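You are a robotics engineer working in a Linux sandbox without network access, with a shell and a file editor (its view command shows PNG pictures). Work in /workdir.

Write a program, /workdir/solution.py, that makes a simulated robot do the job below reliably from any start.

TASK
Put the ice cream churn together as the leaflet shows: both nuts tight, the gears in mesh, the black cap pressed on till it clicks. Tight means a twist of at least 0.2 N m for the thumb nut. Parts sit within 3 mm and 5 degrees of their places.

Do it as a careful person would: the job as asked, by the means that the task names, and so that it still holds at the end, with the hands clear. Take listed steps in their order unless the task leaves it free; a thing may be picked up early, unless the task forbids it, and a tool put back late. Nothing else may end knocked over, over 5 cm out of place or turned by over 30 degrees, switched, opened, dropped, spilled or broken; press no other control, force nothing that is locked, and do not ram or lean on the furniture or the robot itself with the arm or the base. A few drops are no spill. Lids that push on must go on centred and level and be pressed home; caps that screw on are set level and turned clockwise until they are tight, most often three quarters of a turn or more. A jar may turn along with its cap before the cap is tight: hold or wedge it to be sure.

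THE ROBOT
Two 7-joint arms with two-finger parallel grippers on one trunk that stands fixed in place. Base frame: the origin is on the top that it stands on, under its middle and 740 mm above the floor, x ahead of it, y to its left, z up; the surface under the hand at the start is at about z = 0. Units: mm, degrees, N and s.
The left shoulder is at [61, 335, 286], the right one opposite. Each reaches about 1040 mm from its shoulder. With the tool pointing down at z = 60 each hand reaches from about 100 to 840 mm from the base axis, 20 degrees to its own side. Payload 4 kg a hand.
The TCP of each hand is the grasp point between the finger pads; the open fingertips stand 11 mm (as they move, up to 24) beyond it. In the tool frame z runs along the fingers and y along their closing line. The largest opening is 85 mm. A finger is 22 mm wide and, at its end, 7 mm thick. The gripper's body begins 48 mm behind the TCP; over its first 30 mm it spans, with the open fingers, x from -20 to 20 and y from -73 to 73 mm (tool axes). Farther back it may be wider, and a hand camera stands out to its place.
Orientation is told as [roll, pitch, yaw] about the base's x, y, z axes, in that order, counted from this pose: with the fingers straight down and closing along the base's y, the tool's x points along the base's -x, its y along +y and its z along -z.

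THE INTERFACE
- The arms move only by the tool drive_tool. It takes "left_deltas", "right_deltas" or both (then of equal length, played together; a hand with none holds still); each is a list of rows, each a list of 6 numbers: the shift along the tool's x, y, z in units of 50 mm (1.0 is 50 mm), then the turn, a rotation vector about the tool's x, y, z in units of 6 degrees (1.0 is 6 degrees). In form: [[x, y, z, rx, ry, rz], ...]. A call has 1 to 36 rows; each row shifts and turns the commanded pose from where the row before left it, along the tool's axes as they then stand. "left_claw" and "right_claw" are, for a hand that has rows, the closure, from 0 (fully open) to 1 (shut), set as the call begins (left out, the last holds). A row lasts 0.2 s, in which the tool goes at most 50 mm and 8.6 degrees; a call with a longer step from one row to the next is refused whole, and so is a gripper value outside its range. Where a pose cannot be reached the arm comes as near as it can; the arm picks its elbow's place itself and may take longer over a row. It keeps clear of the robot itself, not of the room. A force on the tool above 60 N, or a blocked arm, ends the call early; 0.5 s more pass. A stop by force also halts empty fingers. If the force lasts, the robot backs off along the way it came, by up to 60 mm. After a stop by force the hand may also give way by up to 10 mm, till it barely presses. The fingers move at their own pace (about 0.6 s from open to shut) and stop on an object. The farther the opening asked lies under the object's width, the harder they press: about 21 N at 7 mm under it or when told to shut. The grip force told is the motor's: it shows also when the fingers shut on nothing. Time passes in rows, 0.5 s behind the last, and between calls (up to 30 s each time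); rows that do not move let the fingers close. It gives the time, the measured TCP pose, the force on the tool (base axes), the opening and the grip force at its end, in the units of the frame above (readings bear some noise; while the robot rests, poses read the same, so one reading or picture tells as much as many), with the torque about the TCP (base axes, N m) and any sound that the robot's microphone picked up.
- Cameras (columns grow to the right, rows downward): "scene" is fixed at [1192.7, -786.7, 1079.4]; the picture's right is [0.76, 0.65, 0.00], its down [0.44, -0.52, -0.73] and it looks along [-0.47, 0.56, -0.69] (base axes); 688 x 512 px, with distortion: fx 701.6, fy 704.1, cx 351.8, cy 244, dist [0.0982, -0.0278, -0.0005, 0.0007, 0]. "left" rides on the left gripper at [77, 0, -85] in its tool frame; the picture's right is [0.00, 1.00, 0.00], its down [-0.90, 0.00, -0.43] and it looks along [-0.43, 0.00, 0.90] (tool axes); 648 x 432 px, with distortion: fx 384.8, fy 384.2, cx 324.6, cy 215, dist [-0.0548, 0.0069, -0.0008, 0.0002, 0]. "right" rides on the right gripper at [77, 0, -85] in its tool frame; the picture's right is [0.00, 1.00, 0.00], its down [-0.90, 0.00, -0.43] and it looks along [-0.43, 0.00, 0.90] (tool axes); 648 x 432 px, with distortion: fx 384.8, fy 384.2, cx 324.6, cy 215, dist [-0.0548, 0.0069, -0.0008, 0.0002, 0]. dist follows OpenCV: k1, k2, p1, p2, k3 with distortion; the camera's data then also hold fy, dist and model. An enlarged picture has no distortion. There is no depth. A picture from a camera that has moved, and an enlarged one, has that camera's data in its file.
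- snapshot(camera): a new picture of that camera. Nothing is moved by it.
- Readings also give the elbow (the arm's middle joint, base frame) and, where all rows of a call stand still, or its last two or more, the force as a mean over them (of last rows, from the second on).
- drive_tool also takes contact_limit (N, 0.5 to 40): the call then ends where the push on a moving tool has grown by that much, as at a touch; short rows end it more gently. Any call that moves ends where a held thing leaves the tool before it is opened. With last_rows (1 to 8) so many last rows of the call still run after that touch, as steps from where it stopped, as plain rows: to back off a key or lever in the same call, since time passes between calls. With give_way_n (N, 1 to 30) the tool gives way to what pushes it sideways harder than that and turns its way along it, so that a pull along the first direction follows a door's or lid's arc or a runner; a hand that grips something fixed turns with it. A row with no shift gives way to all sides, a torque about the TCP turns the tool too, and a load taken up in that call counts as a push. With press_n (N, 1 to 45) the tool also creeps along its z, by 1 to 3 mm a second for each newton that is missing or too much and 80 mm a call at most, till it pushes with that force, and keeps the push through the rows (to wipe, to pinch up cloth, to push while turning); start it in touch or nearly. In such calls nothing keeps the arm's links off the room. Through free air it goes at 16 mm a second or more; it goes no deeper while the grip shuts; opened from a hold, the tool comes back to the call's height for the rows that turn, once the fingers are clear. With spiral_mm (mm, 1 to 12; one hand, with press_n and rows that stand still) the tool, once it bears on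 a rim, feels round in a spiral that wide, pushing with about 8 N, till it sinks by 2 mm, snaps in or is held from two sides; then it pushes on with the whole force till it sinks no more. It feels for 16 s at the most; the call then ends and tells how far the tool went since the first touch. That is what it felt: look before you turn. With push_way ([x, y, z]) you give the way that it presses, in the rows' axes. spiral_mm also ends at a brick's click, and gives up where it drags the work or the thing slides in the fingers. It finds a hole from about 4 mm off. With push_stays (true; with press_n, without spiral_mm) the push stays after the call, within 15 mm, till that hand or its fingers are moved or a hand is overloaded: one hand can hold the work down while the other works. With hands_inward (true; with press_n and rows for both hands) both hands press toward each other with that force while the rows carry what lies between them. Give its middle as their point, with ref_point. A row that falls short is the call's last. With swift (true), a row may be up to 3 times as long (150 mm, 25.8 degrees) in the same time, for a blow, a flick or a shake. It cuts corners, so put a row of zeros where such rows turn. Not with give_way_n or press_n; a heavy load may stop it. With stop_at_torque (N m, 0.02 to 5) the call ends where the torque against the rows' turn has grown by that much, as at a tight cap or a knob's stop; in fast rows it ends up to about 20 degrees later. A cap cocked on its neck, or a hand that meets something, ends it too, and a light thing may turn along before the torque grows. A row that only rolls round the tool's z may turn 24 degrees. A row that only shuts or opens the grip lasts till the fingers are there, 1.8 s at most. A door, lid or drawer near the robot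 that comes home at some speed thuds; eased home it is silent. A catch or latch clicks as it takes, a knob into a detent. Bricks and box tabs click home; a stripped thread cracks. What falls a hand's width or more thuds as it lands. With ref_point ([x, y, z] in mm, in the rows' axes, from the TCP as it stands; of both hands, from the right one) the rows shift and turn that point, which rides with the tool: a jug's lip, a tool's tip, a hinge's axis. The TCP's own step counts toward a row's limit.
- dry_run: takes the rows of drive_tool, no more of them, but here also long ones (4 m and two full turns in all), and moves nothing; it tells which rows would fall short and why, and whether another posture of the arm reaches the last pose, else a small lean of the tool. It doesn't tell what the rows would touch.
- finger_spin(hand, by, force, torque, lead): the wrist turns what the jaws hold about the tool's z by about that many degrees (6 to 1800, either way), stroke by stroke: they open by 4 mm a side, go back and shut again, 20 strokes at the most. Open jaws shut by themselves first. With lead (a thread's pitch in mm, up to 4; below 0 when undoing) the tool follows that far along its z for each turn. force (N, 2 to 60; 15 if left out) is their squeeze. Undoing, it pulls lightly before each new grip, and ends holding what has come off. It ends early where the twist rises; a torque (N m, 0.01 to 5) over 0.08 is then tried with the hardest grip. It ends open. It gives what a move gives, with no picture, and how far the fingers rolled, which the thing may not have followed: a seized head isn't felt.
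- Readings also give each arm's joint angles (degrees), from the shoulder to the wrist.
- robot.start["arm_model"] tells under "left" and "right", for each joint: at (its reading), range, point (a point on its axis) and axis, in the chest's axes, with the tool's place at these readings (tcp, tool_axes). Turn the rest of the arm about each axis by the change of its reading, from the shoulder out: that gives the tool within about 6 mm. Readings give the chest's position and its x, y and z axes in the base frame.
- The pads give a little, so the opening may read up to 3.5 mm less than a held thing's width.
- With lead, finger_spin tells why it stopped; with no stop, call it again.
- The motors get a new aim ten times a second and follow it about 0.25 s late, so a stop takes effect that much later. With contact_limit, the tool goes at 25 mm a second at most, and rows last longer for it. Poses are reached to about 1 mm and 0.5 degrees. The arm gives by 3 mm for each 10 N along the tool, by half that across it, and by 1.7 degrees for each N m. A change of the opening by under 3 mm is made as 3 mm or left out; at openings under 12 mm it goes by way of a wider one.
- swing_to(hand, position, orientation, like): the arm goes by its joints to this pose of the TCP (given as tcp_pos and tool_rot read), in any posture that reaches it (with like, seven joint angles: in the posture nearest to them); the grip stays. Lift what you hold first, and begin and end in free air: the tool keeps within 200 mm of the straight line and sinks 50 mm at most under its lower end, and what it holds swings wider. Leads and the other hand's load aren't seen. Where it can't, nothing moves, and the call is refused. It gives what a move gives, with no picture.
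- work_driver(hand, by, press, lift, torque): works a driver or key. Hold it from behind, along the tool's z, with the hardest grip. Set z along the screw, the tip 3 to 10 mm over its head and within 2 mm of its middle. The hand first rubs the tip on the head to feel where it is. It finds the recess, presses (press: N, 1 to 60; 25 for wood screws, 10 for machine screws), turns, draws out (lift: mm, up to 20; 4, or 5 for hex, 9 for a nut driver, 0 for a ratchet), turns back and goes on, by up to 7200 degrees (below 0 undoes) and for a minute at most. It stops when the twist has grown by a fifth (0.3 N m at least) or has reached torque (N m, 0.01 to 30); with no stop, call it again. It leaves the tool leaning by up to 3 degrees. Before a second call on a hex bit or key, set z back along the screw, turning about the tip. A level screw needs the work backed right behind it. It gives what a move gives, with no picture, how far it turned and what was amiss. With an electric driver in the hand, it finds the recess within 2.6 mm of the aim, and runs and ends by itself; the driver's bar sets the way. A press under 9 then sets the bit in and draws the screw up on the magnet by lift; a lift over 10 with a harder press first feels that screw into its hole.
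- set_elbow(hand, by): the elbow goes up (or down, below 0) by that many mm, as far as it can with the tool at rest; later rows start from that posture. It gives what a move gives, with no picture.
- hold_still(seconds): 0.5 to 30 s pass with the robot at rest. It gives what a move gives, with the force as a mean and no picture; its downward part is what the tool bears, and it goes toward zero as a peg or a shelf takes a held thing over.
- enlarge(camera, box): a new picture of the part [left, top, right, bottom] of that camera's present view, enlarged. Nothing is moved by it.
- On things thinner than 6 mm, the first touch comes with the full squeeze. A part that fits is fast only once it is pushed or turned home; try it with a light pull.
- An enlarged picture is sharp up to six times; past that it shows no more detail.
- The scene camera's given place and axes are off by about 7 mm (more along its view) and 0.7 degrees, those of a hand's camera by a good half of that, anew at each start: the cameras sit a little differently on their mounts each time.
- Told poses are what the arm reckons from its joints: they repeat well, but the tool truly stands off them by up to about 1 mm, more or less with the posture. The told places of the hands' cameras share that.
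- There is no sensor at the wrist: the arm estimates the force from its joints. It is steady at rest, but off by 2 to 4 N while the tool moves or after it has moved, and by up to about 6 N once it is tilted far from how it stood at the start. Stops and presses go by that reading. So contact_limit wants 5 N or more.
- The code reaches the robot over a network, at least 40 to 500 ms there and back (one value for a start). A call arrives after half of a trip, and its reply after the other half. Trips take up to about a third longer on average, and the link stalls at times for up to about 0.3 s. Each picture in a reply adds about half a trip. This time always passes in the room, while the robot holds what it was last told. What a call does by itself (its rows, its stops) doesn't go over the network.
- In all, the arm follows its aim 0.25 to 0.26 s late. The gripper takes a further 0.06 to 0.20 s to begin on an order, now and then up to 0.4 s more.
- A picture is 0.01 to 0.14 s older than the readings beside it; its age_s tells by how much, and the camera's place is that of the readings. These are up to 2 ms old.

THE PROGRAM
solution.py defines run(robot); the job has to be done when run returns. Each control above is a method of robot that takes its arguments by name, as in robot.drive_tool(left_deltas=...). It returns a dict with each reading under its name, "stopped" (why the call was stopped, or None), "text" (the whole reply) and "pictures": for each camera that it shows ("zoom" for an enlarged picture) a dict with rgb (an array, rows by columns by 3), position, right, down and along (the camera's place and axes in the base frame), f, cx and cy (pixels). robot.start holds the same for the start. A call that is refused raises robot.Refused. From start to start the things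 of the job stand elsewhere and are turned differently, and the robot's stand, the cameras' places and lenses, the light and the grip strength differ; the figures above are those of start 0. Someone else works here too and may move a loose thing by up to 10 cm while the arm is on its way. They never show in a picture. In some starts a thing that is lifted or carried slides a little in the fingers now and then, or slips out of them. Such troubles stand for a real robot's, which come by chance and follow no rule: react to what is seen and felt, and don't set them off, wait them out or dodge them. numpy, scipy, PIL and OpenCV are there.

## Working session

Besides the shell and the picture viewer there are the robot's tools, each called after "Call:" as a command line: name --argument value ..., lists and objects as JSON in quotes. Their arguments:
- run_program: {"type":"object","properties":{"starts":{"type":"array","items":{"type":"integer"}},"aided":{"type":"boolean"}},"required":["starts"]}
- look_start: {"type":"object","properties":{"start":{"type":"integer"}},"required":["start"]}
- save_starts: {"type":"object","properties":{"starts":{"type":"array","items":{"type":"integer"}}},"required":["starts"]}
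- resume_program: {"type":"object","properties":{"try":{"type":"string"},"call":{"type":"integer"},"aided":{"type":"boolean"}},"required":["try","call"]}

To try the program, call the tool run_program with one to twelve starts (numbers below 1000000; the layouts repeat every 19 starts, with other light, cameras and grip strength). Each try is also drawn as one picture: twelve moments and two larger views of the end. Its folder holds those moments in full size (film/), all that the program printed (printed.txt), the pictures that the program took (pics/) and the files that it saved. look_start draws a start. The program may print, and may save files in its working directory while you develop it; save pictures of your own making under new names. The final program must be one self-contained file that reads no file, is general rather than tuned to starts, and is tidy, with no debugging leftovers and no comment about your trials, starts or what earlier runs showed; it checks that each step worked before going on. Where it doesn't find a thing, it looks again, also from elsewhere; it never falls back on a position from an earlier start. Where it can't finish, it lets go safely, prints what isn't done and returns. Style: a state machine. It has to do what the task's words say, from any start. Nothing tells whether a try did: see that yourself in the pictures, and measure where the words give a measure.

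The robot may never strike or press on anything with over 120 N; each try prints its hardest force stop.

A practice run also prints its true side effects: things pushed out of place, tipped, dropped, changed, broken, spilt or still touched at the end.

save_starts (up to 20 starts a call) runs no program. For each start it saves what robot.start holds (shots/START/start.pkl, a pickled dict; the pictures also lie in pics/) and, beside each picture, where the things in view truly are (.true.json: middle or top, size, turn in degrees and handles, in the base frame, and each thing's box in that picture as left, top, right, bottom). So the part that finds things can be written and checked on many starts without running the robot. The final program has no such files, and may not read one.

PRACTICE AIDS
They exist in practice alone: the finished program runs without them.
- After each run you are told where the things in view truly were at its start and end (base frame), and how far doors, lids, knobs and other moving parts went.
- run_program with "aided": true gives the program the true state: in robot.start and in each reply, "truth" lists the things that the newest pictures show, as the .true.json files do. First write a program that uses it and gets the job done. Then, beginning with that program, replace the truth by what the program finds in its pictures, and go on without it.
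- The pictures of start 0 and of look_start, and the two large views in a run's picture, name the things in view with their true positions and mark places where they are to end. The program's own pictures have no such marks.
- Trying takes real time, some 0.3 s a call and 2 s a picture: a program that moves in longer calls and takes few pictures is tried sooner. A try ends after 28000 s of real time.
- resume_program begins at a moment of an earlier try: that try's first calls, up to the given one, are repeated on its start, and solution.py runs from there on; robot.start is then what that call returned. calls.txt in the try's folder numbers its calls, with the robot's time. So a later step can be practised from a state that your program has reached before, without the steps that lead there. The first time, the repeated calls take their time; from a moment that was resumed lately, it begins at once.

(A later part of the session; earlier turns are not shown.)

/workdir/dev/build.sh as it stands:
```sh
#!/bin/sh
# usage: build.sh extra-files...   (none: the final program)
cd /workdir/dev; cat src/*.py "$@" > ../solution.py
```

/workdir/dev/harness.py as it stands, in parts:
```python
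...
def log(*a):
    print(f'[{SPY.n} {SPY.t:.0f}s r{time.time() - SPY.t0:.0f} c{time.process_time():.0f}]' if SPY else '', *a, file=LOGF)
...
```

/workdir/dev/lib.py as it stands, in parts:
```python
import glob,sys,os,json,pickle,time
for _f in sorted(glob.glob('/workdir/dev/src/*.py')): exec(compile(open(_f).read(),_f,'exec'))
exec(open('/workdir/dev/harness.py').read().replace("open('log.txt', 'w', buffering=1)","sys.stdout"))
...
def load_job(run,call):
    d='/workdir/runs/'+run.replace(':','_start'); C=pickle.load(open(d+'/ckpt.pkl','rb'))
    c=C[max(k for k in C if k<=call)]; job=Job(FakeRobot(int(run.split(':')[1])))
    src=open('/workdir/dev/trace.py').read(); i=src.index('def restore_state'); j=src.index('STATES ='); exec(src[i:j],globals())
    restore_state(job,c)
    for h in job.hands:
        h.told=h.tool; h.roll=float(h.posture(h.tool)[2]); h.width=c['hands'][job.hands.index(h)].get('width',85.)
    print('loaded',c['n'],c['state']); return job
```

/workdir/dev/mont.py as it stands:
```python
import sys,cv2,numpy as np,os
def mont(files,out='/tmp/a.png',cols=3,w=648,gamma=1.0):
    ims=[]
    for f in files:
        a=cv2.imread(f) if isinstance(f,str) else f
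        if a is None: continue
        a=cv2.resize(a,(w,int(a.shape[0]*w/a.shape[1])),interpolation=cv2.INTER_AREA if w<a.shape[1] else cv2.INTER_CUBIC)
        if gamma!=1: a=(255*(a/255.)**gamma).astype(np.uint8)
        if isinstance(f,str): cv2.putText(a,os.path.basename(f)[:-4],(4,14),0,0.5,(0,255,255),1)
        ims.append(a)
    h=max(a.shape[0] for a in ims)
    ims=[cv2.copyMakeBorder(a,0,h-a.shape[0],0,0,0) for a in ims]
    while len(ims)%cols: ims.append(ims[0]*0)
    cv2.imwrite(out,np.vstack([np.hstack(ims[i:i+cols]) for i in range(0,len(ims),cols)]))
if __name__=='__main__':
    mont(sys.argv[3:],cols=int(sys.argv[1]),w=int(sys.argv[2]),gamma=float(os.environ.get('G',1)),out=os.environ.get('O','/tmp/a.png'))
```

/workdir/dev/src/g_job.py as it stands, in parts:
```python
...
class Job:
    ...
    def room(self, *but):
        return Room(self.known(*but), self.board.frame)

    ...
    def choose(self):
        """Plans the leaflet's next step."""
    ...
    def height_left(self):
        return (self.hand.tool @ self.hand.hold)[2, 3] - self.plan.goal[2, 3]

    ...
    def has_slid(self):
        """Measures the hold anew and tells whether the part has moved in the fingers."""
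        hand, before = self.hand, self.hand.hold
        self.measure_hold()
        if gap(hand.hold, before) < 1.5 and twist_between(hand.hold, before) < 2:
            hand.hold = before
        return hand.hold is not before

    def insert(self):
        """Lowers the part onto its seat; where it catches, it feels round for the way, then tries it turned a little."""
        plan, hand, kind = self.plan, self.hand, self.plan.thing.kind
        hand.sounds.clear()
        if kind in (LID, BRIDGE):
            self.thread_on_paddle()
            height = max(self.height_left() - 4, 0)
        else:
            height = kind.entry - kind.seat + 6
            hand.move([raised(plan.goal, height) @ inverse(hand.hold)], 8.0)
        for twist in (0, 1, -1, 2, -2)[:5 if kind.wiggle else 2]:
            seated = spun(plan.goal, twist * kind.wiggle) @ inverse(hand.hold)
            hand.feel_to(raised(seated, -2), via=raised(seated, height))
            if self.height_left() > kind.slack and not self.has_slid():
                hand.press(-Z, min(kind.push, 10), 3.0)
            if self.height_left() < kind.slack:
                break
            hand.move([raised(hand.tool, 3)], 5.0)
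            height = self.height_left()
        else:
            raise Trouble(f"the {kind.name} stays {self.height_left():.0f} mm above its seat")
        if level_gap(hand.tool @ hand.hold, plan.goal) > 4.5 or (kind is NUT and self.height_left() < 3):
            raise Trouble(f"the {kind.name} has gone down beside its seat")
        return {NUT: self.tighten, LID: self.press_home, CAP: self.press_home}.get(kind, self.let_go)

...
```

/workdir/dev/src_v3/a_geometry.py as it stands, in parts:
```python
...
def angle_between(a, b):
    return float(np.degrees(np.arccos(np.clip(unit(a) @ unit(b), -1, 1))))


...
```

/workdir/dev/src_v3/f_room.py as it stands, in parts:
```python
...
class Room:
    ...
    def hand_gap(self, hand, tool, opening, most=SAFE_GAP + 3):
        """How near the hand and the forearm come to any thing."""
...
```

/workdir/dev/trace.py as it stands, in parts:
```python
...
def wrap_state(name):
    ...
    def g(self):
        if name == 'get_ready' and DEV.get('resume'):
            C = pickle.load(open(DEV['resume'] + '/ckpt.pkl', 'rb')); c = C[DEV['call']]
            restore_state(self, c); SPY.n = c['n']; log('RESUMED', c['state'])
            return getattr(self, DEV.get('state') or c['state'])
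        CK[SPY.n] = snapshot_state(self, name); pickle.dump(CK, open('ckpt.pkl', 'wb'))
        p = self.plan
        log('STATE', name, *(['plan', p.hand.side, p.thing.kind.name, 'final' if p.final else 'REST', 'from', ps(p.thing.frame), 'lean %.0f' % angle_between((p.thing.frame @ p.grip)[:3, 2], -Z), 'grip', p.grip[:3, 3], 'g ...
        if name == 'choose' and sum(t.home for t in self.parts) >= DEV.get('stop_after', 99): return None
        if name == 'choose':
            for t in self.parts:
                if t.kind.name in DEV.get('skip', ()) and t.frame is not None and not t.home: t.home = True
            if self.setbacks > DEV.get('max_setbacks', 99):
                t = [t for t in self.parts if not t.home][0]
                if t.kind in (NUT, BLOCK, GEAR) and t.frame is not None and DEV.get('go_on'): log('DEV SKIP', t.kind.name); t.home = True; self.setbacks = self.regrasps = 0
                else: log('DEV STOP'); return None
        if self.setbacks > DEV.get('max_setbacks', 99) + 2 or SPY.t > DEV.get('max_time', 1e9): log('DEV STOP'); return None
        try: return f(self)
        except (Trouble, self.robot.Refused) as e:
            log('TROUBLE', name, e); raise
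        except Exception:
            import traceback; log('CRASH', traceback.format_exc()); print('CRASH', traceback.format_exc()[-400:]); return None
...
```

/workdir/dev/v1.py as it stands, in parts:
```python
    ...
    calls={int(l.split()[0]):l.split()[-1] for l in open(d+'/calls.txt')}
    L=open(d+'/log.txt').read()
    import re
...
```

```bash
cd /workdir/dev; python3 - <<'E'
def sub(path, old, new, n=1):
    s=open(path).read(); assert s.count(old)==n, (path, old[:60], s.count(old)); open(path,'w').write(s.replace(old,new))
sub('src/g_job.py',"if self.height_left() > kind.slack and not self.has_slid():","if self.height_left() > kind.slack and (twist or not self.has_slid()):")
E
cat > c3.py <<'E'
import sys; sys.path.insert(0,'/workdir/dev')
from lib import *
import io, contextlib, re
for run in sys.argv[2:]:
    d='/workdir/runs/'+run.replace(':','_start'); L=open(d+'/log.txt').read()
    for m in re.finditer(r'\[(\d+) .*\] STATE approach plan \w+ '+sys.argv[1],L):
        n=int(m[1])
        with contextlib.redirect_stdout(io.StringIO()): job=load_job(run,n)
        t=time.time(); job.choose(); p=job.plan
        print(run,n,p.hand.side,p.final,'lean %.0f'%angle_between((p.thing.frame@p.grip)[:3,2],-Z),p.grip[:3,3],'open %.0f'%p.opening,'gap pick %.1f'%job.room(p.thing).hand_gap(p.hand,p.origin@p.grip,p.opening),'gap goal %.1f'%job.room(p.thing).hand_gap(p.hand,p.goal@p.grip,p.width+6),'%.1fs'%(time.time()-t))
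E
export OMP_NUM_THREADS=1; (python3 c3.py freezer 010:12 010:7 010:14 010:15 > /tmp/o1 2>&1 &  python3 c3.py freezer 010:16 010:18 010:4 010:9 > /tmp/o2 2>&1; wait); cat /tmp/o1 /tmp/o2
```

```text
010:12 73 right True lean 1 [ -4.     0.   113.92] open 40 gap pick 25.0 gap goal 2.6 6.4s
010:12 97 right True lean 0 [ -4.     0.   113.92] open 40 gap pick 25.0 gap goal 2.6 4.5s
010:12 122 right True lean 0 [ -4.     0.   113.92] open 40 gap pick 25.0 gap goal 2.6 2.7s
010:12 174 right True lean 0 [ -4.     0.   113.92] open 40 gap pick 25.0 gap goal 2.6 2.5s
010:12 205 right True lean 14 [ -6.35   0.   111.94] open 40 gap pick 25.0 gap goal 2.1 2.1s
010:12 219 left True lean 15 [ -6.35   0.   111.94] open 40 gap pick 25.0 gap goal 2.1 2.0s
010:12 231 right True lean 15 [ -6.35   0.   111.94] open 40 gap pick 25.0 gap goal 2.1 2.1s
010:12 236 left True lean 17 [ -6.35   0.   111.94] open 40 gap pick 25.0 gap goal 2.1 2.3s
010:7 75 right True lean 0 [ -4.     0.   113.92] open 40 gap pick 25.0 gap goal 2.6 6.2s
010:7 142 right True lean 0 [ -4.     0.   113.92] open 40 gap pick 25.0 gap goal 2.6 6.2s
010:7 166 right True lean 0 [ -4.     0.   113.92] open 40 gap pick 25.0 gap goal 2.6 4.2s
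010:7 187 right True lean 0 [ -4.     0.   113.92] open 40 gap pick 25.0 gap goal 2.6 2.9s
010:7 211 left True lean 15 [  1.28   0.   113.22] open 40 gap pick 25.0 gap goal 2.6 4.0s
010:14 71 right True lean 0 [ -4.     0.   113.92] open 40 gap pick 23.9 gap goal 2.6 7.0s
010:14 93 right True lean 1 [ -4.     0.   113.92] open 40 gap pick 25.0 gap goal 2.6 3.2s
010:14 128 right True lean 0 [ -4.     0.   113.92] open 40 gap pick 25.0 gap goal 2.6 3.7s
010:14 149 right True lean 1 [ -4.     0.   111.92] open 40 gap pick 25.0 gap goal 2.0 3.8s
010:14 169 right True lean 0 [ -4.     0.   111.92] open 40 gap pick 25.0 gap goal 2.0 2.3s
010:15 67 left True lean 1 [ -4.     0.   113.92] open 40 gap pick 25.0 gap goal 2.6 8.2s
010:15 102 left True lean 0 [ -4.     0.   113.92] open 40 gap pick 25.0 gap goal 2.6 8.6s
010:15 115 left True lean 0 [ -4.     0.   113.92] open 40 gap pick 25.0 gap goal 2.6 8.5s
010:15 135 left True lean 0 [ -4.     0.   113.92] open 40 gap pick 25.0 gap goal 2.6 5.8s
010:15 155 left True lean 0 [ -4.     0.   113.92] open 40 gap pick 25.0 gap goal 2.6 3.8s
010:15 175 left True lean 0 [ -4.     0.   113.92] open 40 gap pick 25.0 gap goal 2.6 1.9s
010:16 71 right True lean 0 [ -4.     0.   113.92] open 40 gap pick 25.0 gap goal 2.6 7.3s
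010:16 92 right True lean 0 [ -4.     0.   113.92] open 40 gap pick 25.0 gap goal 2.6 5.1s
010:16 129 right True lean 1 [ -4.     0.   113.92] open 40 gap pick 25.0 gap goal 2.6 1.9s
010:16 164 right True lean 0 [ -4.     0.   113.92] open 40 gap pick 25.0 gap goal 2.6 1.9s
010:16 186 right True lean 0 [ -4.     0.   113.92] open 40 gap pick 25.0 gap goal 2.6 1.0s
010:18 72 right True lean 1 [ -4.     0.   113.92] open 40 gap pick 25.0 gap goal 2.6 6.8s
010:18 96 right True lean 0 [ -4.     0.   113.92] open 40 gap pick 25.0 gap goal 2.6 4.9s
010:18 117 right True lean 0 [ -4.     0.   113.92] open 40 gap pick 25.0 gap goal 2.6 3.3s
010:18 153 right True lean 0 [ -4.     0.   113.92] open 40 gap pick 25.0 gap goal 2.6 3.0s
010:18 173 right True lean 0 [ -4.     0.   113.92] open 40 gap pick 25.0 gap goal 2.6 1.7s
010:4 75 right True lean 1 [ -4.     0.   113.92] open 40 gap pick 25.0 gap goal 2.6 6.9s
010:4 95 right True lean 1 [ -4.     0.   113.92] open 40 gap pick 25.0 gap goal 2.6 3.7s
010:4 115 right True lean 1 [ -4.     0.   113.92] open 40 gap pick 25.0 gap goal 2.6 2.8s
010:4 135 right True lean 0 [ -4.     0.   113.92] open 40 gap pick 25.0 gap goal 2.6 1.7s
010:9 69 left True lean 1 [ -4.     0.   113.92] open 40 gap pick 25.0 gap goal 2.6 10.9s
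010:9 89 left True lean 0 [ -4.     0.   113.92] open 40 gap pick 25.0 gap goal 2.6 5.0s
010:9 109 left True lean 0 [ -4.     0.   113.92] open 40 gap pick 25.0 gap goal 2.6 2.9s
010:9 140 right True lean 0 [ -4.     0.   113.92] open 40 gap pick 25.0 gap goal 2.6 1.3s
```

```bash
cd /workdir/dev; echo '{"max_setbacks":6,"max_time":2400,"go_on":false}' > dev.json; ./build.sh harness.py trace.py; cd ..; python3 -c "import ast;ast.parse(open('solution.py').read())"
```

```text
(no output)
```

Call:
run_program --starts '[22,31,30,20,21,27,32,19,36,26,34,33]'

```text
start 22: the program ran to its end; ended at 1234 s after 376 calls; force stops 0; side effects: none; picture: runs/011_start22/film.png
truly, at the start (base frame, mm): steel canister middle [480.0, -438.0, 69.0], turned -175.0 degrees; freezer block middle [640.0, -147.0, 64.0], turned -160.0 degrees; freezer block middle [605.0, -293.0, 64.0], turned 90.0 degrees; freezer block middle [465.0, -215.0, 64.0], turned 90.0 degrees; freezer block middle [465.0, -283.0, 64.0], turned -90.0 degrees; churn paddle middle [445.0, 210.0, 94.0], turned 90.0 degrees; white canister lid middle [646.0, -453.0, 25.0], turned -99.0 degrees; red bridge middle [530.0, 121.0, 36.0], turned 0.0 degrees; small gear middle [652.0, 36.0, 22.0], turned -11.0 degrees; crank gear middle [570.0, 239.0, 31.0], turned -174.0 degrees; thumb nut middle [662.0, 244.0, 19.0], turned 122.0 degrees; thumb nut middle [687.0, 360.0, 12.0], turned 159.0 degrees; pin cap middle [413.0, 254.0, 20.0], turned -79.0 degrees; churn pail middle [500.0, -55.0, 95.0], turned 90.0 degrees; ice cream churn leaflet middle [212.0, -8.0, 133.0], turned 92.0 degrees; ice cream churn board middle [530.0, -55.0, 17.0], turned 90.0 degrees
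truly, at the end (base frame, mm): steel canister middle [500.0, -56.0, 79.0], turned -143.0 degrees; freezer block middle [540.0, -16.0, 74.0], turned 45.0 degrees; freezer block middle [459.0, -94.0, 74.0], turned -134.0 degrees; freezer block middle [460.0, -15.0, 74.0], turned 134.0 degrees; freezer block middle [539.0, -95.0, 74.0], turned -46.0 degrees; white canister lid middle [500.0, -55.0, 143.0], turned -23.0 degrees; red bridge middle [479.0, -54.0, 176.0], turned 89.0 degrees; small gear middle [500.0, -54.0, 181.0], turned -29.0 degrees; crank gear middle [457.0, -53.0, 191.0], turned 171.0 degrees; thumb nut middle [500.0, 33.0, 178.0], turned 57.0 degrees; thumb nut middle [500.0, -143.0, 178.0], turned -26.0 degrees; pin cap middle [457.0, -53.0, 190.0], turned -113.0 degrees; yellow t-shirt middle [222.0, -659.0, 33.0], its own corners (two of the hem, then the upper outer ends) [[237.0, -615.0, 1.0], [241.0, -670.0, 1.0], [241.0, -758.0, 1.0], [170.0, -614.0, 1.0]], the middle of its top edge [220.0, -689.0, 57.0], 19% lying open
The churn is put together.

start 31: the program ran to its end; ended at 1316 s after 407 calls; force stops 0; side effects: none; picture: runs/011_start31/film.png
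truly, at the start (base frame, mm): steel canister middle [515.0, -331.0, 69.0], turned -29.0 degrees; freezer block middle [655.0, -105.0, 64.0], turned -90.0 degrees; freezer block middle [641.0, -197.0, 64.0], turned -103.0 degrees; freezer block middle [515.0, -115.0, 64.0], turned 90.0 degrees; freezer block middle [515.0, -183.0, 64.0], turned -90.0 degrees; churn paddle middle [495.0, 310.0, 94.0], turned 90.0 degrees; white canister lid middle [652.0, -331.0, 25.0], turned 126.0 degrees; red bridge middle [580.0, 221.0, 36.0], turned 0.0 degrees; small gear middle [700.0, 397.0, 22.0], turned -165.0 degrees; crank gear middle [581.0, 328.0, 31.0], turned -55.0 degrees; thumb nut middle [719.0, 347.0, 19.0], turned -146.0 degrees; thumb nut middle [535.0, 459.0, 12.0], turned -5.0 degrees; pin cap middle [468.0, 307.0, 20.0], turned -28.0 degrees; ice cream churn leaflet middle [290.0, 6.0, 133.0], turned 86.0 degrees; churn pail middle [550.0, 45.0, 95.0], turned 90.0 degrees; ice cream churn board middle [580.0, 45.0, 17.0], turned 90.0 degrees
truly, at the end (base frame, mm): steel canister middle [550.0, 46.0, 79.0], turned -7.0 degrees; freezer block middle [590.0, 85.0, 74.0], turned 46.0 degrees; freezer block middle [510.0, 5.0, 74.0], turned -135.0 degrees; freezer block middle [512.0, 85.0, 74.0], turned 135.0 degrees; freezer block middle [591.0, 5.0, 74.0], turned -45.0 degrees; white canister lid middle [550.0, 46.0, 143.0], turned 143.0 degrees; red bridge middle [529.0, 45.0, 176.0], turned 90.0 degrees; small gear middle [550.0, 46.0, 181.0], turned 149.0 degrees; crank gear middle [508.0, 45.0, 191.0], turned -101.0 degrees; thumb nut middle [550.0, 133.0, 178.0], turned 171.0 degrees; thumb nut middle [549.0, -43.0, 178.0], turned -70.0 degrees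; pin cap middle [508.0, 45.0, 190.0], turned -112.0 degrees; yellow t-shirt middle [272.0, -559.0, 33.0], its own corners (two of the hem, then the upper outer ends) [[287.0, -515.0, 1.0], [291.0, -570.0, 1.0], [291.0, -658.0, 1.0], [220.0, -514.0, 1.0]], the middle of its top edge [270.0, -589.0, 57.0], 19% lying open
carry: the small gear slipped out of the fingers
The churn is put together.

start 30: the program ran to its end; ended at 1194 s after 380 calls; force stops 0; side effects: none; picture: runs/011_start30/film.png
truly, at the start (base frame, mm): steel canister middle [510.0, -420.0, 69.0], turned 1.0 degrees; freezer block middle [605.0, -205.0, 64.0], turned -90.0 degrees; freezer block middle [605.0, -293.0, 64.0], turned 90.0 degrees; freezer block middle [465.0, -215.0, 64.0], turned 90.0 degrees; freezer block middle [398.0, -329.0, 64.0], turned -45.0 degrees; churn paddle middle [445.0, 210.0, 94.0], turned 90.0 degrees; white canister lid middle [646.0, -402.0, 25.0], turned 63.0 degrees; red bridge middle [530.0, 121.0, 36.0], turned 0.0 degrees; small gear middle [665.0, 292.0, 22.0], turned 82.0 degrees; crank gear middle [430.0, 308.0, 31.0], turned 116.0 degrees; thumb nut middle [641.0, 20.0, 19.0], turned -112.0 degrees; thumb nut middle [481.0, 218.0, 19.0], turned -9.0 degrees; pin cap middle [387.0, 107.0, 20.0], turned 126.0 degrees; ice cream churn leaflet middle [217.0, -25.0, 133.0], turned 91.0 degrees; churn pail middle [500.0, -55.0, 95.0], turned 90.0 degrees; ice cream churn board middle [530.0, -55.0, 17.0], turned 90.0 degrees
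truly, at the end (base frame, mm): steel canister middle [500.0, -54.0, 79.0], turned 29.0 degrees; freezer block middle [539.0, -15.0, 74.0], turned 45.0 degrees; freezer block middle [461.0, -94.0, 74.0], turned -135.0 degrees; freezer block middle [460.0, -15.0, 74.0], turned 135.0 degrees; freezer block middle [541.0, -95.0, 74.0], turned -45.0 degrees; white canister lid middle [500.0, -54.0, 143.0], turned 98.0 degrees; red bridge middle [479.0, -54.0, 176.0], turned 90.0 degrees; small gear middle [501.0, -53.0, 181.0], turned 60.0 degrees; crank gear middle [458.0, -54.0, 191.0], turned 68.0 degrees; thumb nut middle [500.0, -143.0, 178.0], turned -145.0 degrees; thumb nut middle [500.0, 33.0, 178.0], turned -58.0 degrees; pin cap middle [458.0, -54.0, 190.0], turned 105.0 degrees; yellow t-shirt middle [222.0, -659.0, 33.0], its own corners (two of the hem, then the upper outer ends) [[237.0, -615.0, 1.0], [241.0, -670.0, 1.0], [241.0, -758.0, 1.0], [170.0, -614.0, 1.0]], the middle of its top edge [220.0, -689.0, 57.0], 19% lying open
approach: the lid isn't where it was
The churn is put together.

start 20: the program ran to its end; ended at 1346 s after 418 calls; force stops 0; side effects: none; picture: runs/011_start20/film.png
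truly, at the start (base frame, mm): steel canister middle [538.0, -373.0, 66.0], turned 58.0 degrees; freezer block middle [655.0, -105.0, 64.0], turned -90.0 degrees; freezer block middle [655.0, -193.0, 64.0], turned 90.0 degrees; freezer block middle [515.0, -115.0, 64.0], turned 90.0 degrees; freezer block middle [490.0, -227.0, 64.0], turned 175.0 degrees; churn paddle middle [495.0, 310.0, 94.0], turned 90.0 degrees; white canister lid middle [683.0, -298.0, 25.0], turned -141.0 degrees; red bridge middle [580.0, 221.0, 36.0], turned 0.0 degrees; small gear middle [717.0, 296.0, 22.0], turned -90.0 degrees; crank gear middle [556.0, 348.0, 31.0], turned 95.0 degrees; thumb nut middle [739.0, 404.0, 10.0], turned -154.0 degrees; thumb nut middle [641.0, 459.0, 12.0], turned 4.0 degrees; pin cap middle [439.0, 307.0, 20.0], turned 118.0 degrees; ice cream churn leaflet middle [279.0, 16.0, 133.0], turned 83.0 degrees; churn pail middle [550.0, 45.0, 95.0], turned 90.0 degrees; ice cream churn board middle [580.0, 45.0, 17.0], turned 90.0 degrees
truly, at the end (base frame, mm): steel canister middle [550.0, 44.0, 79.0], turned 127.0 degrees; freezer block middle [590.0, 83.0, 74.0], turned 44.0 degrees; freezer block middle [590.0, 4.0, 74.0], turned -44.0 degrees; freezer block middle [512.0, 85.0, 74.0], turned 135.0 degrees; freezer block middle [511.0, 6.0, 74.0], turned -136.0 degrees; white canister lid middle [550.0, 44.0, 143.0], turned -113.0 degrees; red bridge middle [530.0, 45.0, 176.0], turned 89.0 degrees; small gear middle [550.0, 44.0, 181.0], turned -126.0 degrees; crank gear middle [508.0, 45.0, 191.0], turned 67.0 degrees; thumb nut middle [552.0, 132.0, 178.0], turned -148.0 degrees; thumb nut middle [549.0, -44.0, 178.0], turned 140.0 degrees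; pin cap middle [508.0, 46.0, 190.0], turned 92.0 degrees; yellow t-shirt middle [272.0, -559.0, 33.0], its own corners (two of the hem, then the upper outer ends) [[287.0, -515.0, 1.0], [291.0, -570.0, 1.0], [291.0, -658.0, 1.0], [220.0, -514.0, 1.0]], the middle of its top edge [270.0, -589.0, 57.0], 19% lying open
approach: the canister has been moved
The churn is put together.

start 21: the program ran to its end; ended at 698 s after 250 calls; force stops 0; side effects: none; picture: runs/011_start21/film.png
truly, at the start (base frame, mm): steel canister middle [480.0, -292.0, 69.0], turned -15.0 degrees; freezer block middle [655.0, -105.0, 64.0], turned -90.0 degrees; freezer block middle [676.0, -214.0, 64.0], turned -106.0 degrees; freezer block middle [515.0, -115.0, 64.0], turned 90.0 degrees; freezer block middle [515.0, -183.0, 64.0], turned -90.0 degrees; churn paddle middle [495.0, 310.0, 94.0], turned 90.0 degrees; white canister lid middle [705.0, -322.0, 25.0], turned -86.0 degrees; red bridge middle [580.0, 221.0, 36.0], turned 0.0 degrees; small gear middle [760.0, 206.0, 12.0], turned -125.0 degrees; crank gear middle [727.0, 428.0, 31.0], turned 165.0 degrees; thumb nut middle [672.0, 61.0, 19.0], turned 136.0 degrees; thumb nut middle [722.0, 352.0, 19.0], turned -98.0 degrees; pin cap middle [550.0, 278.0, 20.0], turned 100.0 degrees; ice cream churn leaflet middle [301.0, -61.0, 133.0], turned 86.0 degrees; churn pail middle [550.0, 45.0, 95.0], turned 90.0 degrees; ice cream churn board middle [580.0, 45.0, 17.0], turned 90.0 degrees
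truly, at the end (base frame, mm): steel canister middle [551.0, 45.0, 79.0], turned 15.0 degrees; freezer block middle [511.0, 85.0, 74.0], turned 135.0 degrees; freezer block middle [511.0, 7.0, 74.0], turned -135.0 degrees; freezer block middle [510.0, -88.0, 30.0], turned 156.0 degrees; freezer block middle [591.0, 5.0, 74.0], turned -45.0 degrees; churn paddle middle [495.0, 310.0, 94.0], turned 90.0 degrees; white canister lid middle [705.0, -322.0, 25.0], turned -86.0 degrees; red bridge middle [580.0, 221.0, 36.0], turned 0.0 degrees; small gear middle [760.0, 206.0, 12.0], turned -125.0 degrees; crank gear middle [727.0, 428.0, 31.0], turned 165.0 degrees; thumb nut middle [672.0, 61.0, 19.0], turned 136.0 degrees; thumb nut middle [722.0, 352.0, 19.0], turned -98.0 degrees; pin cap middle [550.0, 278.0, 20.0], turned 99.0 degrees; ice cream churn leaflet middle [301.0, -61.0, 133.0], turned 86.0 degrees; churn pail middle [550.0, 45.0, 95.0], turned 90.0 degrees; ice cream churn board middle [580.0, 45.0, 17.0], turned 90.0 degrees
grasp: the freezer block slipped out of the fingers
approach: the freezer block isn't where it was
grasp: the fingers didn't close on the freezer block as they should
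choose: no hand can take the freezer block
grasp: the fingers didn't close on the freezer block as they should
grasp: the fingers didn't close on the freezer block as they should
choose: no hand can take the freezer block
grasp: the fingers didn't close on the freezer block as they should
Not done: freezer block, paddle, lid, bridge, thumb nut, thumb nut, small gear, crank gear, black cap

start 27: the program ran to its end; ended at 1451 s after 440 calls; force stops 0; side effects: none; picture: runs/011_start27/film.png
truly, at the start (base frame, mm): steel canister middle [528.0, -348.0, 69.0], turned 161.0 degrees; freezer block middle [655.0, -105.0, 64.0], turned -90.0 degrees; freezer block middle [638.0, -192.0, 64.0], turned -159.0 degrees; freezer block middle [515.0, -115.0, 64.0], turned 90.0 degrees; freezer block middle [513.0, -196.0, 64.0], turned -90.0 degrees; churn paddle middle [495.0, 310.0, 94.0], turned 90.0 degrees; white canister lid middle [671.0, -338.0, 25.0], turned 78.0 degrees; red bridge middle [580.0, 221.0, 36.0], turned 0.0 degrees; small gear middle [729.0, 207.0, 22.0], turned -32.0 degrees; crank gear middle [695.0, 325.0, 31.0], turned 145.0 degrees; thumb nut middle [703.0, 419.0, 19.0], turned 96.0 degrees; thumb nut middle [547.0, 359.0, 19.0], turned 63.0 degrees; pin cap middle [479.0, 468.0, 9.0], turned -44.0 degrees; churn pail middle [550.0, 45.0, 95.0], turned 90.0 degrees; ice cream churn leaflet middle [259.0, -43.0, 133.0], turned 96.0 degrees; ice cream churn board middle [580.0, 45.0, 17.0], turned 90.0 degrees
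truly, at the end (base frame, mm): steel canister middle [550.0, 46.0, 79.0], turned -134.0 degrees; freezer block middle [590.0, 85.0, 74.0], turned 45.0 degrees; freezer block middle [589.0, 6.0, 74.0], turned -44.0 degrees; freezer block middle [509.0, 84.0, 74.0], turned 135.0 degrees; freezer block middle [509.0, 5.0, 74.0], turned -134.0 degrees; churn paddle middle [550.0, 47.0, 108.0], turned 60.0 degrees; white canister lid middle [551.0, 46.0, 143.0], turned 83.0 degrees; red bridge middle [528.0, 45.0, 176.0], turned 90.0 degrees; small gear middle [550.0, 46.0, 181.0], turned -32.0 degrees; crank gear middle [507.0, 45.0, 191.0], turned 140.0 degrees; thumb nut middle [550.0, 133.0, 178.0], turned 47.0 degrees; thumb nut middle [550.0, -43.0, 178.0], turned 5.0 degrees; pin cap middle [507.0, 45.0, 190.0], turned -153.0 degrees; yellow t-shirt middle [272.0, -559.0, 33.0], its own corners (two of the hem, then the upper outer ends) [[287.0, -515.0, 1.0], [291.0, -570.0, 1.0], [291.0, -658.0, 1.0], [220.0, -514.0, 1.0]], the middle of its top edge [270.0, -589.0, 57.0], 19% lying open
carry: the canister slipped out of the fingers
carry: the lid slipped out of the fingers
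The churn is put together.

start 32: the program ran to its end; ended at 1224 s after 399 calls; force stops 0; side effects: none; picture: runs/011_start32/film.png
truly, at the start (base frame, mm): steel canister middle [245.0, -241.0, 69.0], turned -106.0 degrees; freezer block middle [492.0, -178.0, 64.0], turned -118.0 degrees; freezer block middle [433.0, -211.0, 64.0], turned 45.0 degrees; freezer block middle [374.0, -47.0, 64.0], turned -137.0 degrees; freezer block middle [341.0, -104.0, 64.0], turned -135.0 degrees; churn paddle middle [675.0, 258.0, 94.0], turned 45.0 degrees; white canister lid middle [374.0, -334.0, 25.0], turned 113.0 degrees; red bridge middle [672.0, 135.0, 36.0], turned -45.0 degrees; small gear middle [817.0, 89.0, 22.0], turned 78.0 degrees; crank gear middle [901.0, 162.0, 31.0], turned 106.0 degrees; thumb nut middle [704.0, 393.0, 10.0], turned -61.0 degrees; thumb nut middle [760.0, 315.0, 19.0], turned 132.0 degrees; pin cap middle [665.0, 293.0, 20.0], turned 132.0 degrees; churn pail middle [527.0, 32.0, 95.0], turned 45.0 degrees; ice cream churn board middle [548.0, 11.0, 17.0], turned 45.0 degrees
truly, at the end (base frame, mm): steel canister middle [526.0, 32.0, 79.0], turned -60.0 degrees; freezer block middle [584.0, 32.0, 74.0], turned 0.0 degrees; freezer block middle [526.0, 88.0, 74.0], turned 90.0 degrees; freezer block middle [471.0, 31.0, 74.0], turned -180.0 degrees; freezer block middle [528.0, -25.0, 74.0], turned -90.0 degrees; white canister lid middle [526.0, 32.0, 143.0], turned 97.0 degrees; red bridge middle [513.0, 47.0, 176.0], turned 45.0 degrees; small gear middle [527.0, 32.0, 181.0], turned 23.0 degrees; crank gear middle [497.0, 62.0, 191.0], turned 125.0 degrees; thumb nut middle [465.0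, -30.0, 178.0], turned -159.0 degrees; thumb nut middle [589.0, 94.0, 178.0], turned 94.0 degrees; pin cap middle [497.0, 62.0, 190.0], turned 125.0 degrees; ice cream churn leaflet middle [396.0, 293.0, 133.0], turned 49.0 degrees
insert: the lid stays 53 mm above its seat
The churn is put together.

start 19: the program ran to its end; ended at 1296 s after 347 calls; force stops 0; side effects: none; picture: runs/011_start19/film.png
truly, at the start (base frame, mm): steel canister middle [448.0, -375.0, 65.0], turned -102.0 degrees; freezer block middle [605.0, -105.0, 64.0], turned -90.0 degrees; freezer block middle [605.0, -193.0, 64.0], turned 90.0 degrees; freezer block middle [465.0, -115.0, 64.0], turned 90.0 degrees; freezer block middle [465.0, -183.0, 64.0], turned -90.0 degrees; churn paddle middle [445.0, 310.0, 94.0], turned 90.0 degrees; white canister lid middle [559.0, -295.0, 25.0], turned -84.0 degrees; red bridge middle [530.0, 221.0, 36.0], turned 0.0 degrees; small gear middle [673.0, 455.0, 17.0], turned 172.0 degrees; crank gear middle [695.0, 102.0, 28.0], turned -95.0 degrees; thumb nut middle [662.0, 214.0, 19.0], turned -30.0 degrees; thumb nut middle [497.0, 334.0, 19.0], turned -36.0 degrees; pin cap middle [397.0, 360.0, 20.0], turned 130.0 degrees; churn pail middle [500.0, 45.0, 95.0], turned 90.0 degrees; ice cream churn leaflet middle [236.0, 71.0, 133.0], turned 86.0 degrees; ice cream churn board middle [530.0, 45.0, 17.0], turned 90.0 degrees
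truly, at the end (base frame, mm): steel canister middle [500.0, 46.0, 79.0], turned -38.0 degrees; freezer block middle [538.0, 85.0, 74.0], turned 44.0 degrees; freezer block middle [458.0, 7.0, 74.0], turned -136.0 degrees; freezer block middle [461.0, 86.0, 74.0], turned 134.0 degrees; freezer block middle [539.0, 4.0, 74.0], turned -46.0 degrees; churn paddle middle [500.0, 46.0, 108.0], turned 59.0 degrees; white canister lid middle [499.0, 46.0, 143.0], turned -53.0 degrees; red bridge middle [478.0, 45.0, 176.0], turned 90.0 degrees; small gear middle [500.0, 45.0, 181.0], turned 54.0 degrees; crank gear middle [457.0, 45.0, 191.0], turned -64.0 degrees; thumb nut middle [500.0, 133.0, 178.0], turned -74.0 degrees; thumb nut middle [499.0, -43.0, 178.0], turned -99.0 degrees; pin cap middle [456.0, 46.0, 190.0], turned 72.0 degrees; yellow t-shirt middle [222.0, -559.0, 33.0], its own corners (two of the hem, then the upper outer ends) [[237.0, -515.0, 1.0], [241.0, -570.0, 1.0], [241.0, -658.0, 1.0], [170.0, -514.0, 1.0]], the middle of its top edge [220.0, -589.0, 57.0], 19% lying open
The churn is put together.

start 36: the program ran to its end; ended at 1315 s after 413 calls; force stops 0; side effects: none; picture: runs/011_start36/film.png
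truly, at the start (base frame, mm): steel canister middle [552.0, -369.0, 69.0], turned 174.0 degrees; freezer block middle [662.0, -180.0, 64.0], turned 75.0 degrees; freezer block middle [655.0, -243.0, 64.0], turned 90.0 degrees; freezer block middle [454.0, -142.0, 64.0], turned -95.0 degrees; freezer block middle [515.0, -233.0, 64.0], turned -90.0 degrees; churn paddle middle [495.0, 260.0, 94.0], turned 90.0 degrees; white canister lid middle [678.0, -338.0, 25.0], turned -149.0 degrees; red bridge middle [580.0, 171.0, 36.0], turned 0.0 degrees; small gear middle [431.0, 227.0, 22.0], turned -148.0 degrees; crank gear middle [495.0, 370.0, 31.0], turned -79.0 degrees; thumb nut middle [722.0, 165.0, 19.0], turned -133.0 degrees; thumb nut middle [528.0, 249.0, 19.0], turned 84.0 degrees; pin cap middle [437.0, 291.0, 20.0], turned 67.0 degrees; ice cream churn leaflet middle [250.0, 16.0, 133.0], turned 78.0 degrees; churn pail middle [550.0, -5.0, 95.0], turned 90.0 degrees; ice cream churn board middle [580.0, -5.0, 17.0], turned 90.0 degrees
truly, at the end (base frame, mm): steel canister middle [551.0, -5.0, 79.0], turned -157.0 degrees; freezer block middle [590.0, 35.0, 74.0], turned 45.0 degrees; freezer block middle [510.0, 34.0, 74.0], turned 135.0 degrees; freezer block middle [589.0, -44.0, 74.0], turned -45.0 degrees; freezer block middle [509.0, -44.0, 74.0], turned -135.0 degrees; white canister lid middle [551.0, -5.0, 143.0], turned -120.0 degrees; red bridge middle [528.0, -5.0, 176.0], turned 90.0 degrees; small gear middle [550.0, -4.0, 181.0], turned -118.0 degrees; crank gear middle [506.0, -5.0, 191.0], turned -102.0 degrees; thumb nut middle [550.0, -93.0, 178.0], turned 171.0 degrees; thumb nut middle [550.0, 83.0, 178.0], turned 35.0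 degrees; pin cap middle [507.0, -5.0, 190.0], turned 149.0 degrees; yellow t-shirt middle [272.0, -609.0, 33.0], its own corners (two of the hem, then the upper outer ends) [[287.0, -565.0, 1.0], [291.0, -620.0, 1.0], [291.0, -708.0, 1.0], [220.0, -564.0, 1.0]], the middle of its top edge [270.0, -639.0, 57.0], 19% lying open
grasp: the fingers didn't close on the lid as they should
The churn is put together.

start 26: the program ran to its end; ended at 1277 s after 401 calls; force stops 0; side effects: none; picture: runs/011_start26/film.png
truly, at the start (base frame, mm): steel canister middle [478.0, -265.0, 69.0], turned -144.0 degrees; freezer block middle [685.0, -36.0, 64.0], turned 155.0 degrees; freezer block middle [655.0, -143.0, 64.0], turned 90.0 degrees; freezer block middle [500.0, -51.0, 64.0], turned -95.0 degrees; freezer block middle [444.0, -162.0, 64.0], turned -80.0 degrees; churn paddle middle [495.0, 360.0, 94.0], turned 90.0 degrees; white canister lid middle [721.0, -295.0, 21.0], turned 28.0 degrees; red bridge middle [580.0, 271.0, 36.0], turned 0.0 degrees; small gear middle [724.0, 353.0, 22.0], turned -176.0 degrees; crank gear middle [435.0, 440.0, 31.0], turned -84.0 degrees; thumb nut middle [677.0, 162.0, 19.0], turned 91.0 degrees; thumb nut middle [585.0, 342.0, 19.0], turned -44.0 degrees; pin cap middle [708.0, 266.0, 20.0], turned 22.0 degrees; ice cream churn leaflet middle [247.0, 89.0, 133.0], turned 86.0 degrees; churn pail middle [550.0, 95.0, 95.0], turned 90.0 degrees; ice cream churn board middle [580.0, 95.0, 17.0], turned 90.0 degrees
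truly, at the end (base frame, mm): steel canister middle [551.0, 95.0, 79.0], turned -128.0 degrees; freezer block middle [591.0, 134.0, 74.0], turned 45.0 degrees; freezer block middle [590.0, 56.0, 74.0], turned -45.0 degrees; freezer block middle [510.0, 134.0, 74.0], turned 135.0 degrees; freezer block middle [509.0, 56.0, 74.0], turned -135.0 degrees; white canister lid middle [551.0, 96.0, 143.0], turned 67.0 degrees; red bridge middle [529.0, 96.0, 176.0], turned 89.0 degrees; small gear middle [551.0, 95.0, 181.0], turned 146.0 degrees; crank gear middle [507.0, 96.0, 191.0], turned -125.0 degrees; thumb nut middle [550.0, 183.0, 178.0], turned 78.0 degrees; thumb nut middle [550.0, 7.0, 178.0], turned -91.0 degrees; pin cap middle [507.0, 96.0, 190.0], turned 65.0 degrees; yellow t-shirt middle [272.0, -509.0, 33.0], its own corners (two of the hem, then the upper outer ends) [[287.0, -465.0, 1.0], [291.0, -520.0, 1.0], [291.0, -608.0, 1.0], [220.0, -464.0, 1.0]], the middle of its top edge [270.0, -539.0, 57.0], 19% lying open
grasp: the canister slipped out of the fingers
grasp: the freezer block slipped out of the fingers
carry: the thumb nut slipped out of the fingers
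The churn is put together.

start 34: the program ran to its end; ended at 1303 s after 400 calls; force stops 0; side effects: none; picture: runs/011_start34/film.png
truly, at the start (base frame, mm): steel canister middle [231.0, -209.0, 69.0], turned 164.0 degrees; freezer block middle [495.0, -148.0, 64.0], turned -135.0 degrees; freezer block middle [433.0, -211.0, 64.0], turned 45.0 degrees; freezer block middle [389.0, -57.0, 64.0], turned 45.0 degrees; freezer block middle [273.0, -94.0, 64.0], turned 18.0 degrees; churn paddle middle [675.0, 258.0, 94.0], turned 45.0 degrees; white canister lid middle [349.0, -368.0, 21.0], turned 63.0 degrees; red bridge middle [672.0, 135.0, 36.0], turned -45.0 degrees; small gear middle [832.0, 337.0, 12.0], turned -49.0 degrees; crank gear middle [716.0, 207.0, 31.0], turned 134.0 degrees; thumb nut middle [712.0, -6.0, 19.0], turned -26.0 degrees; thumb nut middle [606.0, 258.0, 19.0], turned -148.0 degrees; pin cap middle [716.0, 367.0, 20.0], turned -132.0 degrees; churn pail middle [527.0, 32.0, 95.0], turned 45.0 degrees
truly, at the end (base frame, mm): steel canister middle [527.0, 32.0, 79.0], turned -165.0 degrees; freezer block middle [528.0, -24.0, 74.0], turned -90.0 degrees; freezer block middle [470.0, 33.0, 74.0], turned -180.0 degrees; freezer block middle [582.0, 33.0, 74.0], turned 1.0 degrees; freezer block middle [528.0, 89.0, 74.0], turned 92.0 degrees; white canister lid middle [527.0, 33.0, 143.0], turned 164.0 degrees; red bridge middle [512.0, 48.0, 176.0], turned 45.0 degrees; small gear middle [527.0, 32.0, 181.0], turned -165.0 degrees; crank gear middle [497.0, 63.0, 191.0], turned 103.0 degrees; thumb nut middle [589.0, 95.0, 178.0], turned -87.0 degrees; thumb nut middle [465.0, -30.0, 178.0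], turned 156.0 degrees; pin cap middle [497.0, 63.0, 190.0], turned -162.0 degrees; ice cream churn leaflet middle [355.0, 275.0, 133.0], turned 60.0 degrees
carry: the small gear slipped out of the fingers
The churn is put together.

start 33: the program ran to its end; ended at 1312 s after 429 calls; force stops 0; side effects: none; picture: runs/011_start33/film.png
truly, at the start (base frame, mm): steel canister middle [686.0, -219.0, 69.0], turned 135.0 degrees; freezer block middle [643.0, 0.0, 64.0], turned -45.0 degrees; freezer block middle [665.0, -60.0, 64.0], turned -48.0 degrees; freezer block middle [504.0, -125.0, 64.0], turned 149.0 degrees; freezer block middle [557.0, -170.0, 64.0], turned -39.0 degrees; churn paddle middle [237.0, 180.0, 94.0], turned 135.0 degrees; white canister lid middle [780.0, -163.0, 25.0], turned 49.0 degrees; red bridge middle [360.0, 177.0, 36.0], turned 45.0 degrees; small gear middle [308.0, 327.0, 22.0], turned -43.0 degrees; crank gear middle [305.0, 244.0, 31.0], turned -139.0 degrees; thumb nut middle [282.0, 400.0, 19.0], turned -42.0 degrees; thumb nut middle [239.0, 105.0, 19.0], turned 160.0 degrees; pin cap middle [192.0, 145.0, 20.0], turned -93.0 degrees; ice cream churn leaflet middle [251.0, -154.0, 133.0], turned 144.0 degrees; churn pail middle [463.0, 32.0, 95.0], turned 135.0 degrees; ice cream churn board middle [484.0, 53.0, 17.0], turned 135.0 degrees
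truly, at the end (base frame, mm): steel canister middle [463.0, 31.0, 79.0], turned 169.0 degrees; freezer block middle [463.0, 87.0, 74.0], turned 89.0 degrees; freezer block middle [464.0, -24.0, 74.0], turned -91.0 degrees; freezer block middle [407.0, 32.0, 74.0], turned -180.0 degrees; freezer block middle [518.0, 32.0, 74.0], turned 0.0 degrees; churn paddle middle [462.0, 31.0, 108.0], turned 105.0 degrees; white canister lid middle [462.0, 31.0, 143.0], turned 82.0 degrees; red bridge middle [448.0, 18.0, 176.0], turned 134.0 degrees; small gear middle [462.0, 32.0, 181.0], turned -79.0 degrees; crank gear middle [432.0, 3.0, 191.0], turned -177.0 degrees; thumb nut middle [525.0, -31.0, 178.0], turned -114.0 degrees; thumb nut middle [401.0, 94.0, 178.0], turned 63.0 degrees; pin cap middle [432.0, 3.0, 190.0], turned -71.0 degrees
carry: the thumb nut slipped out of the fingers
The churn is put together.
```

```bash
cd /workdir/dev; wc -l src/*.py; ls runs 2>/dev/null; ls ../runs | tail -30; cat build.sh; cat dev.json ../dev.json 2>/dev/null
```

```text
   237 src/a_geometry.py
   293 src/b_parts.py
   267 src/c_vision.py
   160 src/d_finder.py
   185 src/e_hand.py
   307 src/f_room.py
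   634 src/g_job.py
  2083 total
009_start17
009_start2
009_start4
009_start7
009_start8
009_start9
010_start10
010_start12
010_start14
010_start15
010_start16
010_start18
010_start3
010_start4
010_start5
010_start6
010_start7
010_start9
011_start19
011_start20
011_start21
011_start22
011_start26
011_start27
011_start30
011_start31
011_start32
011_start33
011_start34
011_start36
#!/bin/sh
# usage: build.sh extra-files...   (none: the final program)
cd /workdir/dev; cat src/*.py "$@" > ../solution.py
{"max_setbacks":6,"max_time":2400,"go_on":false}
```

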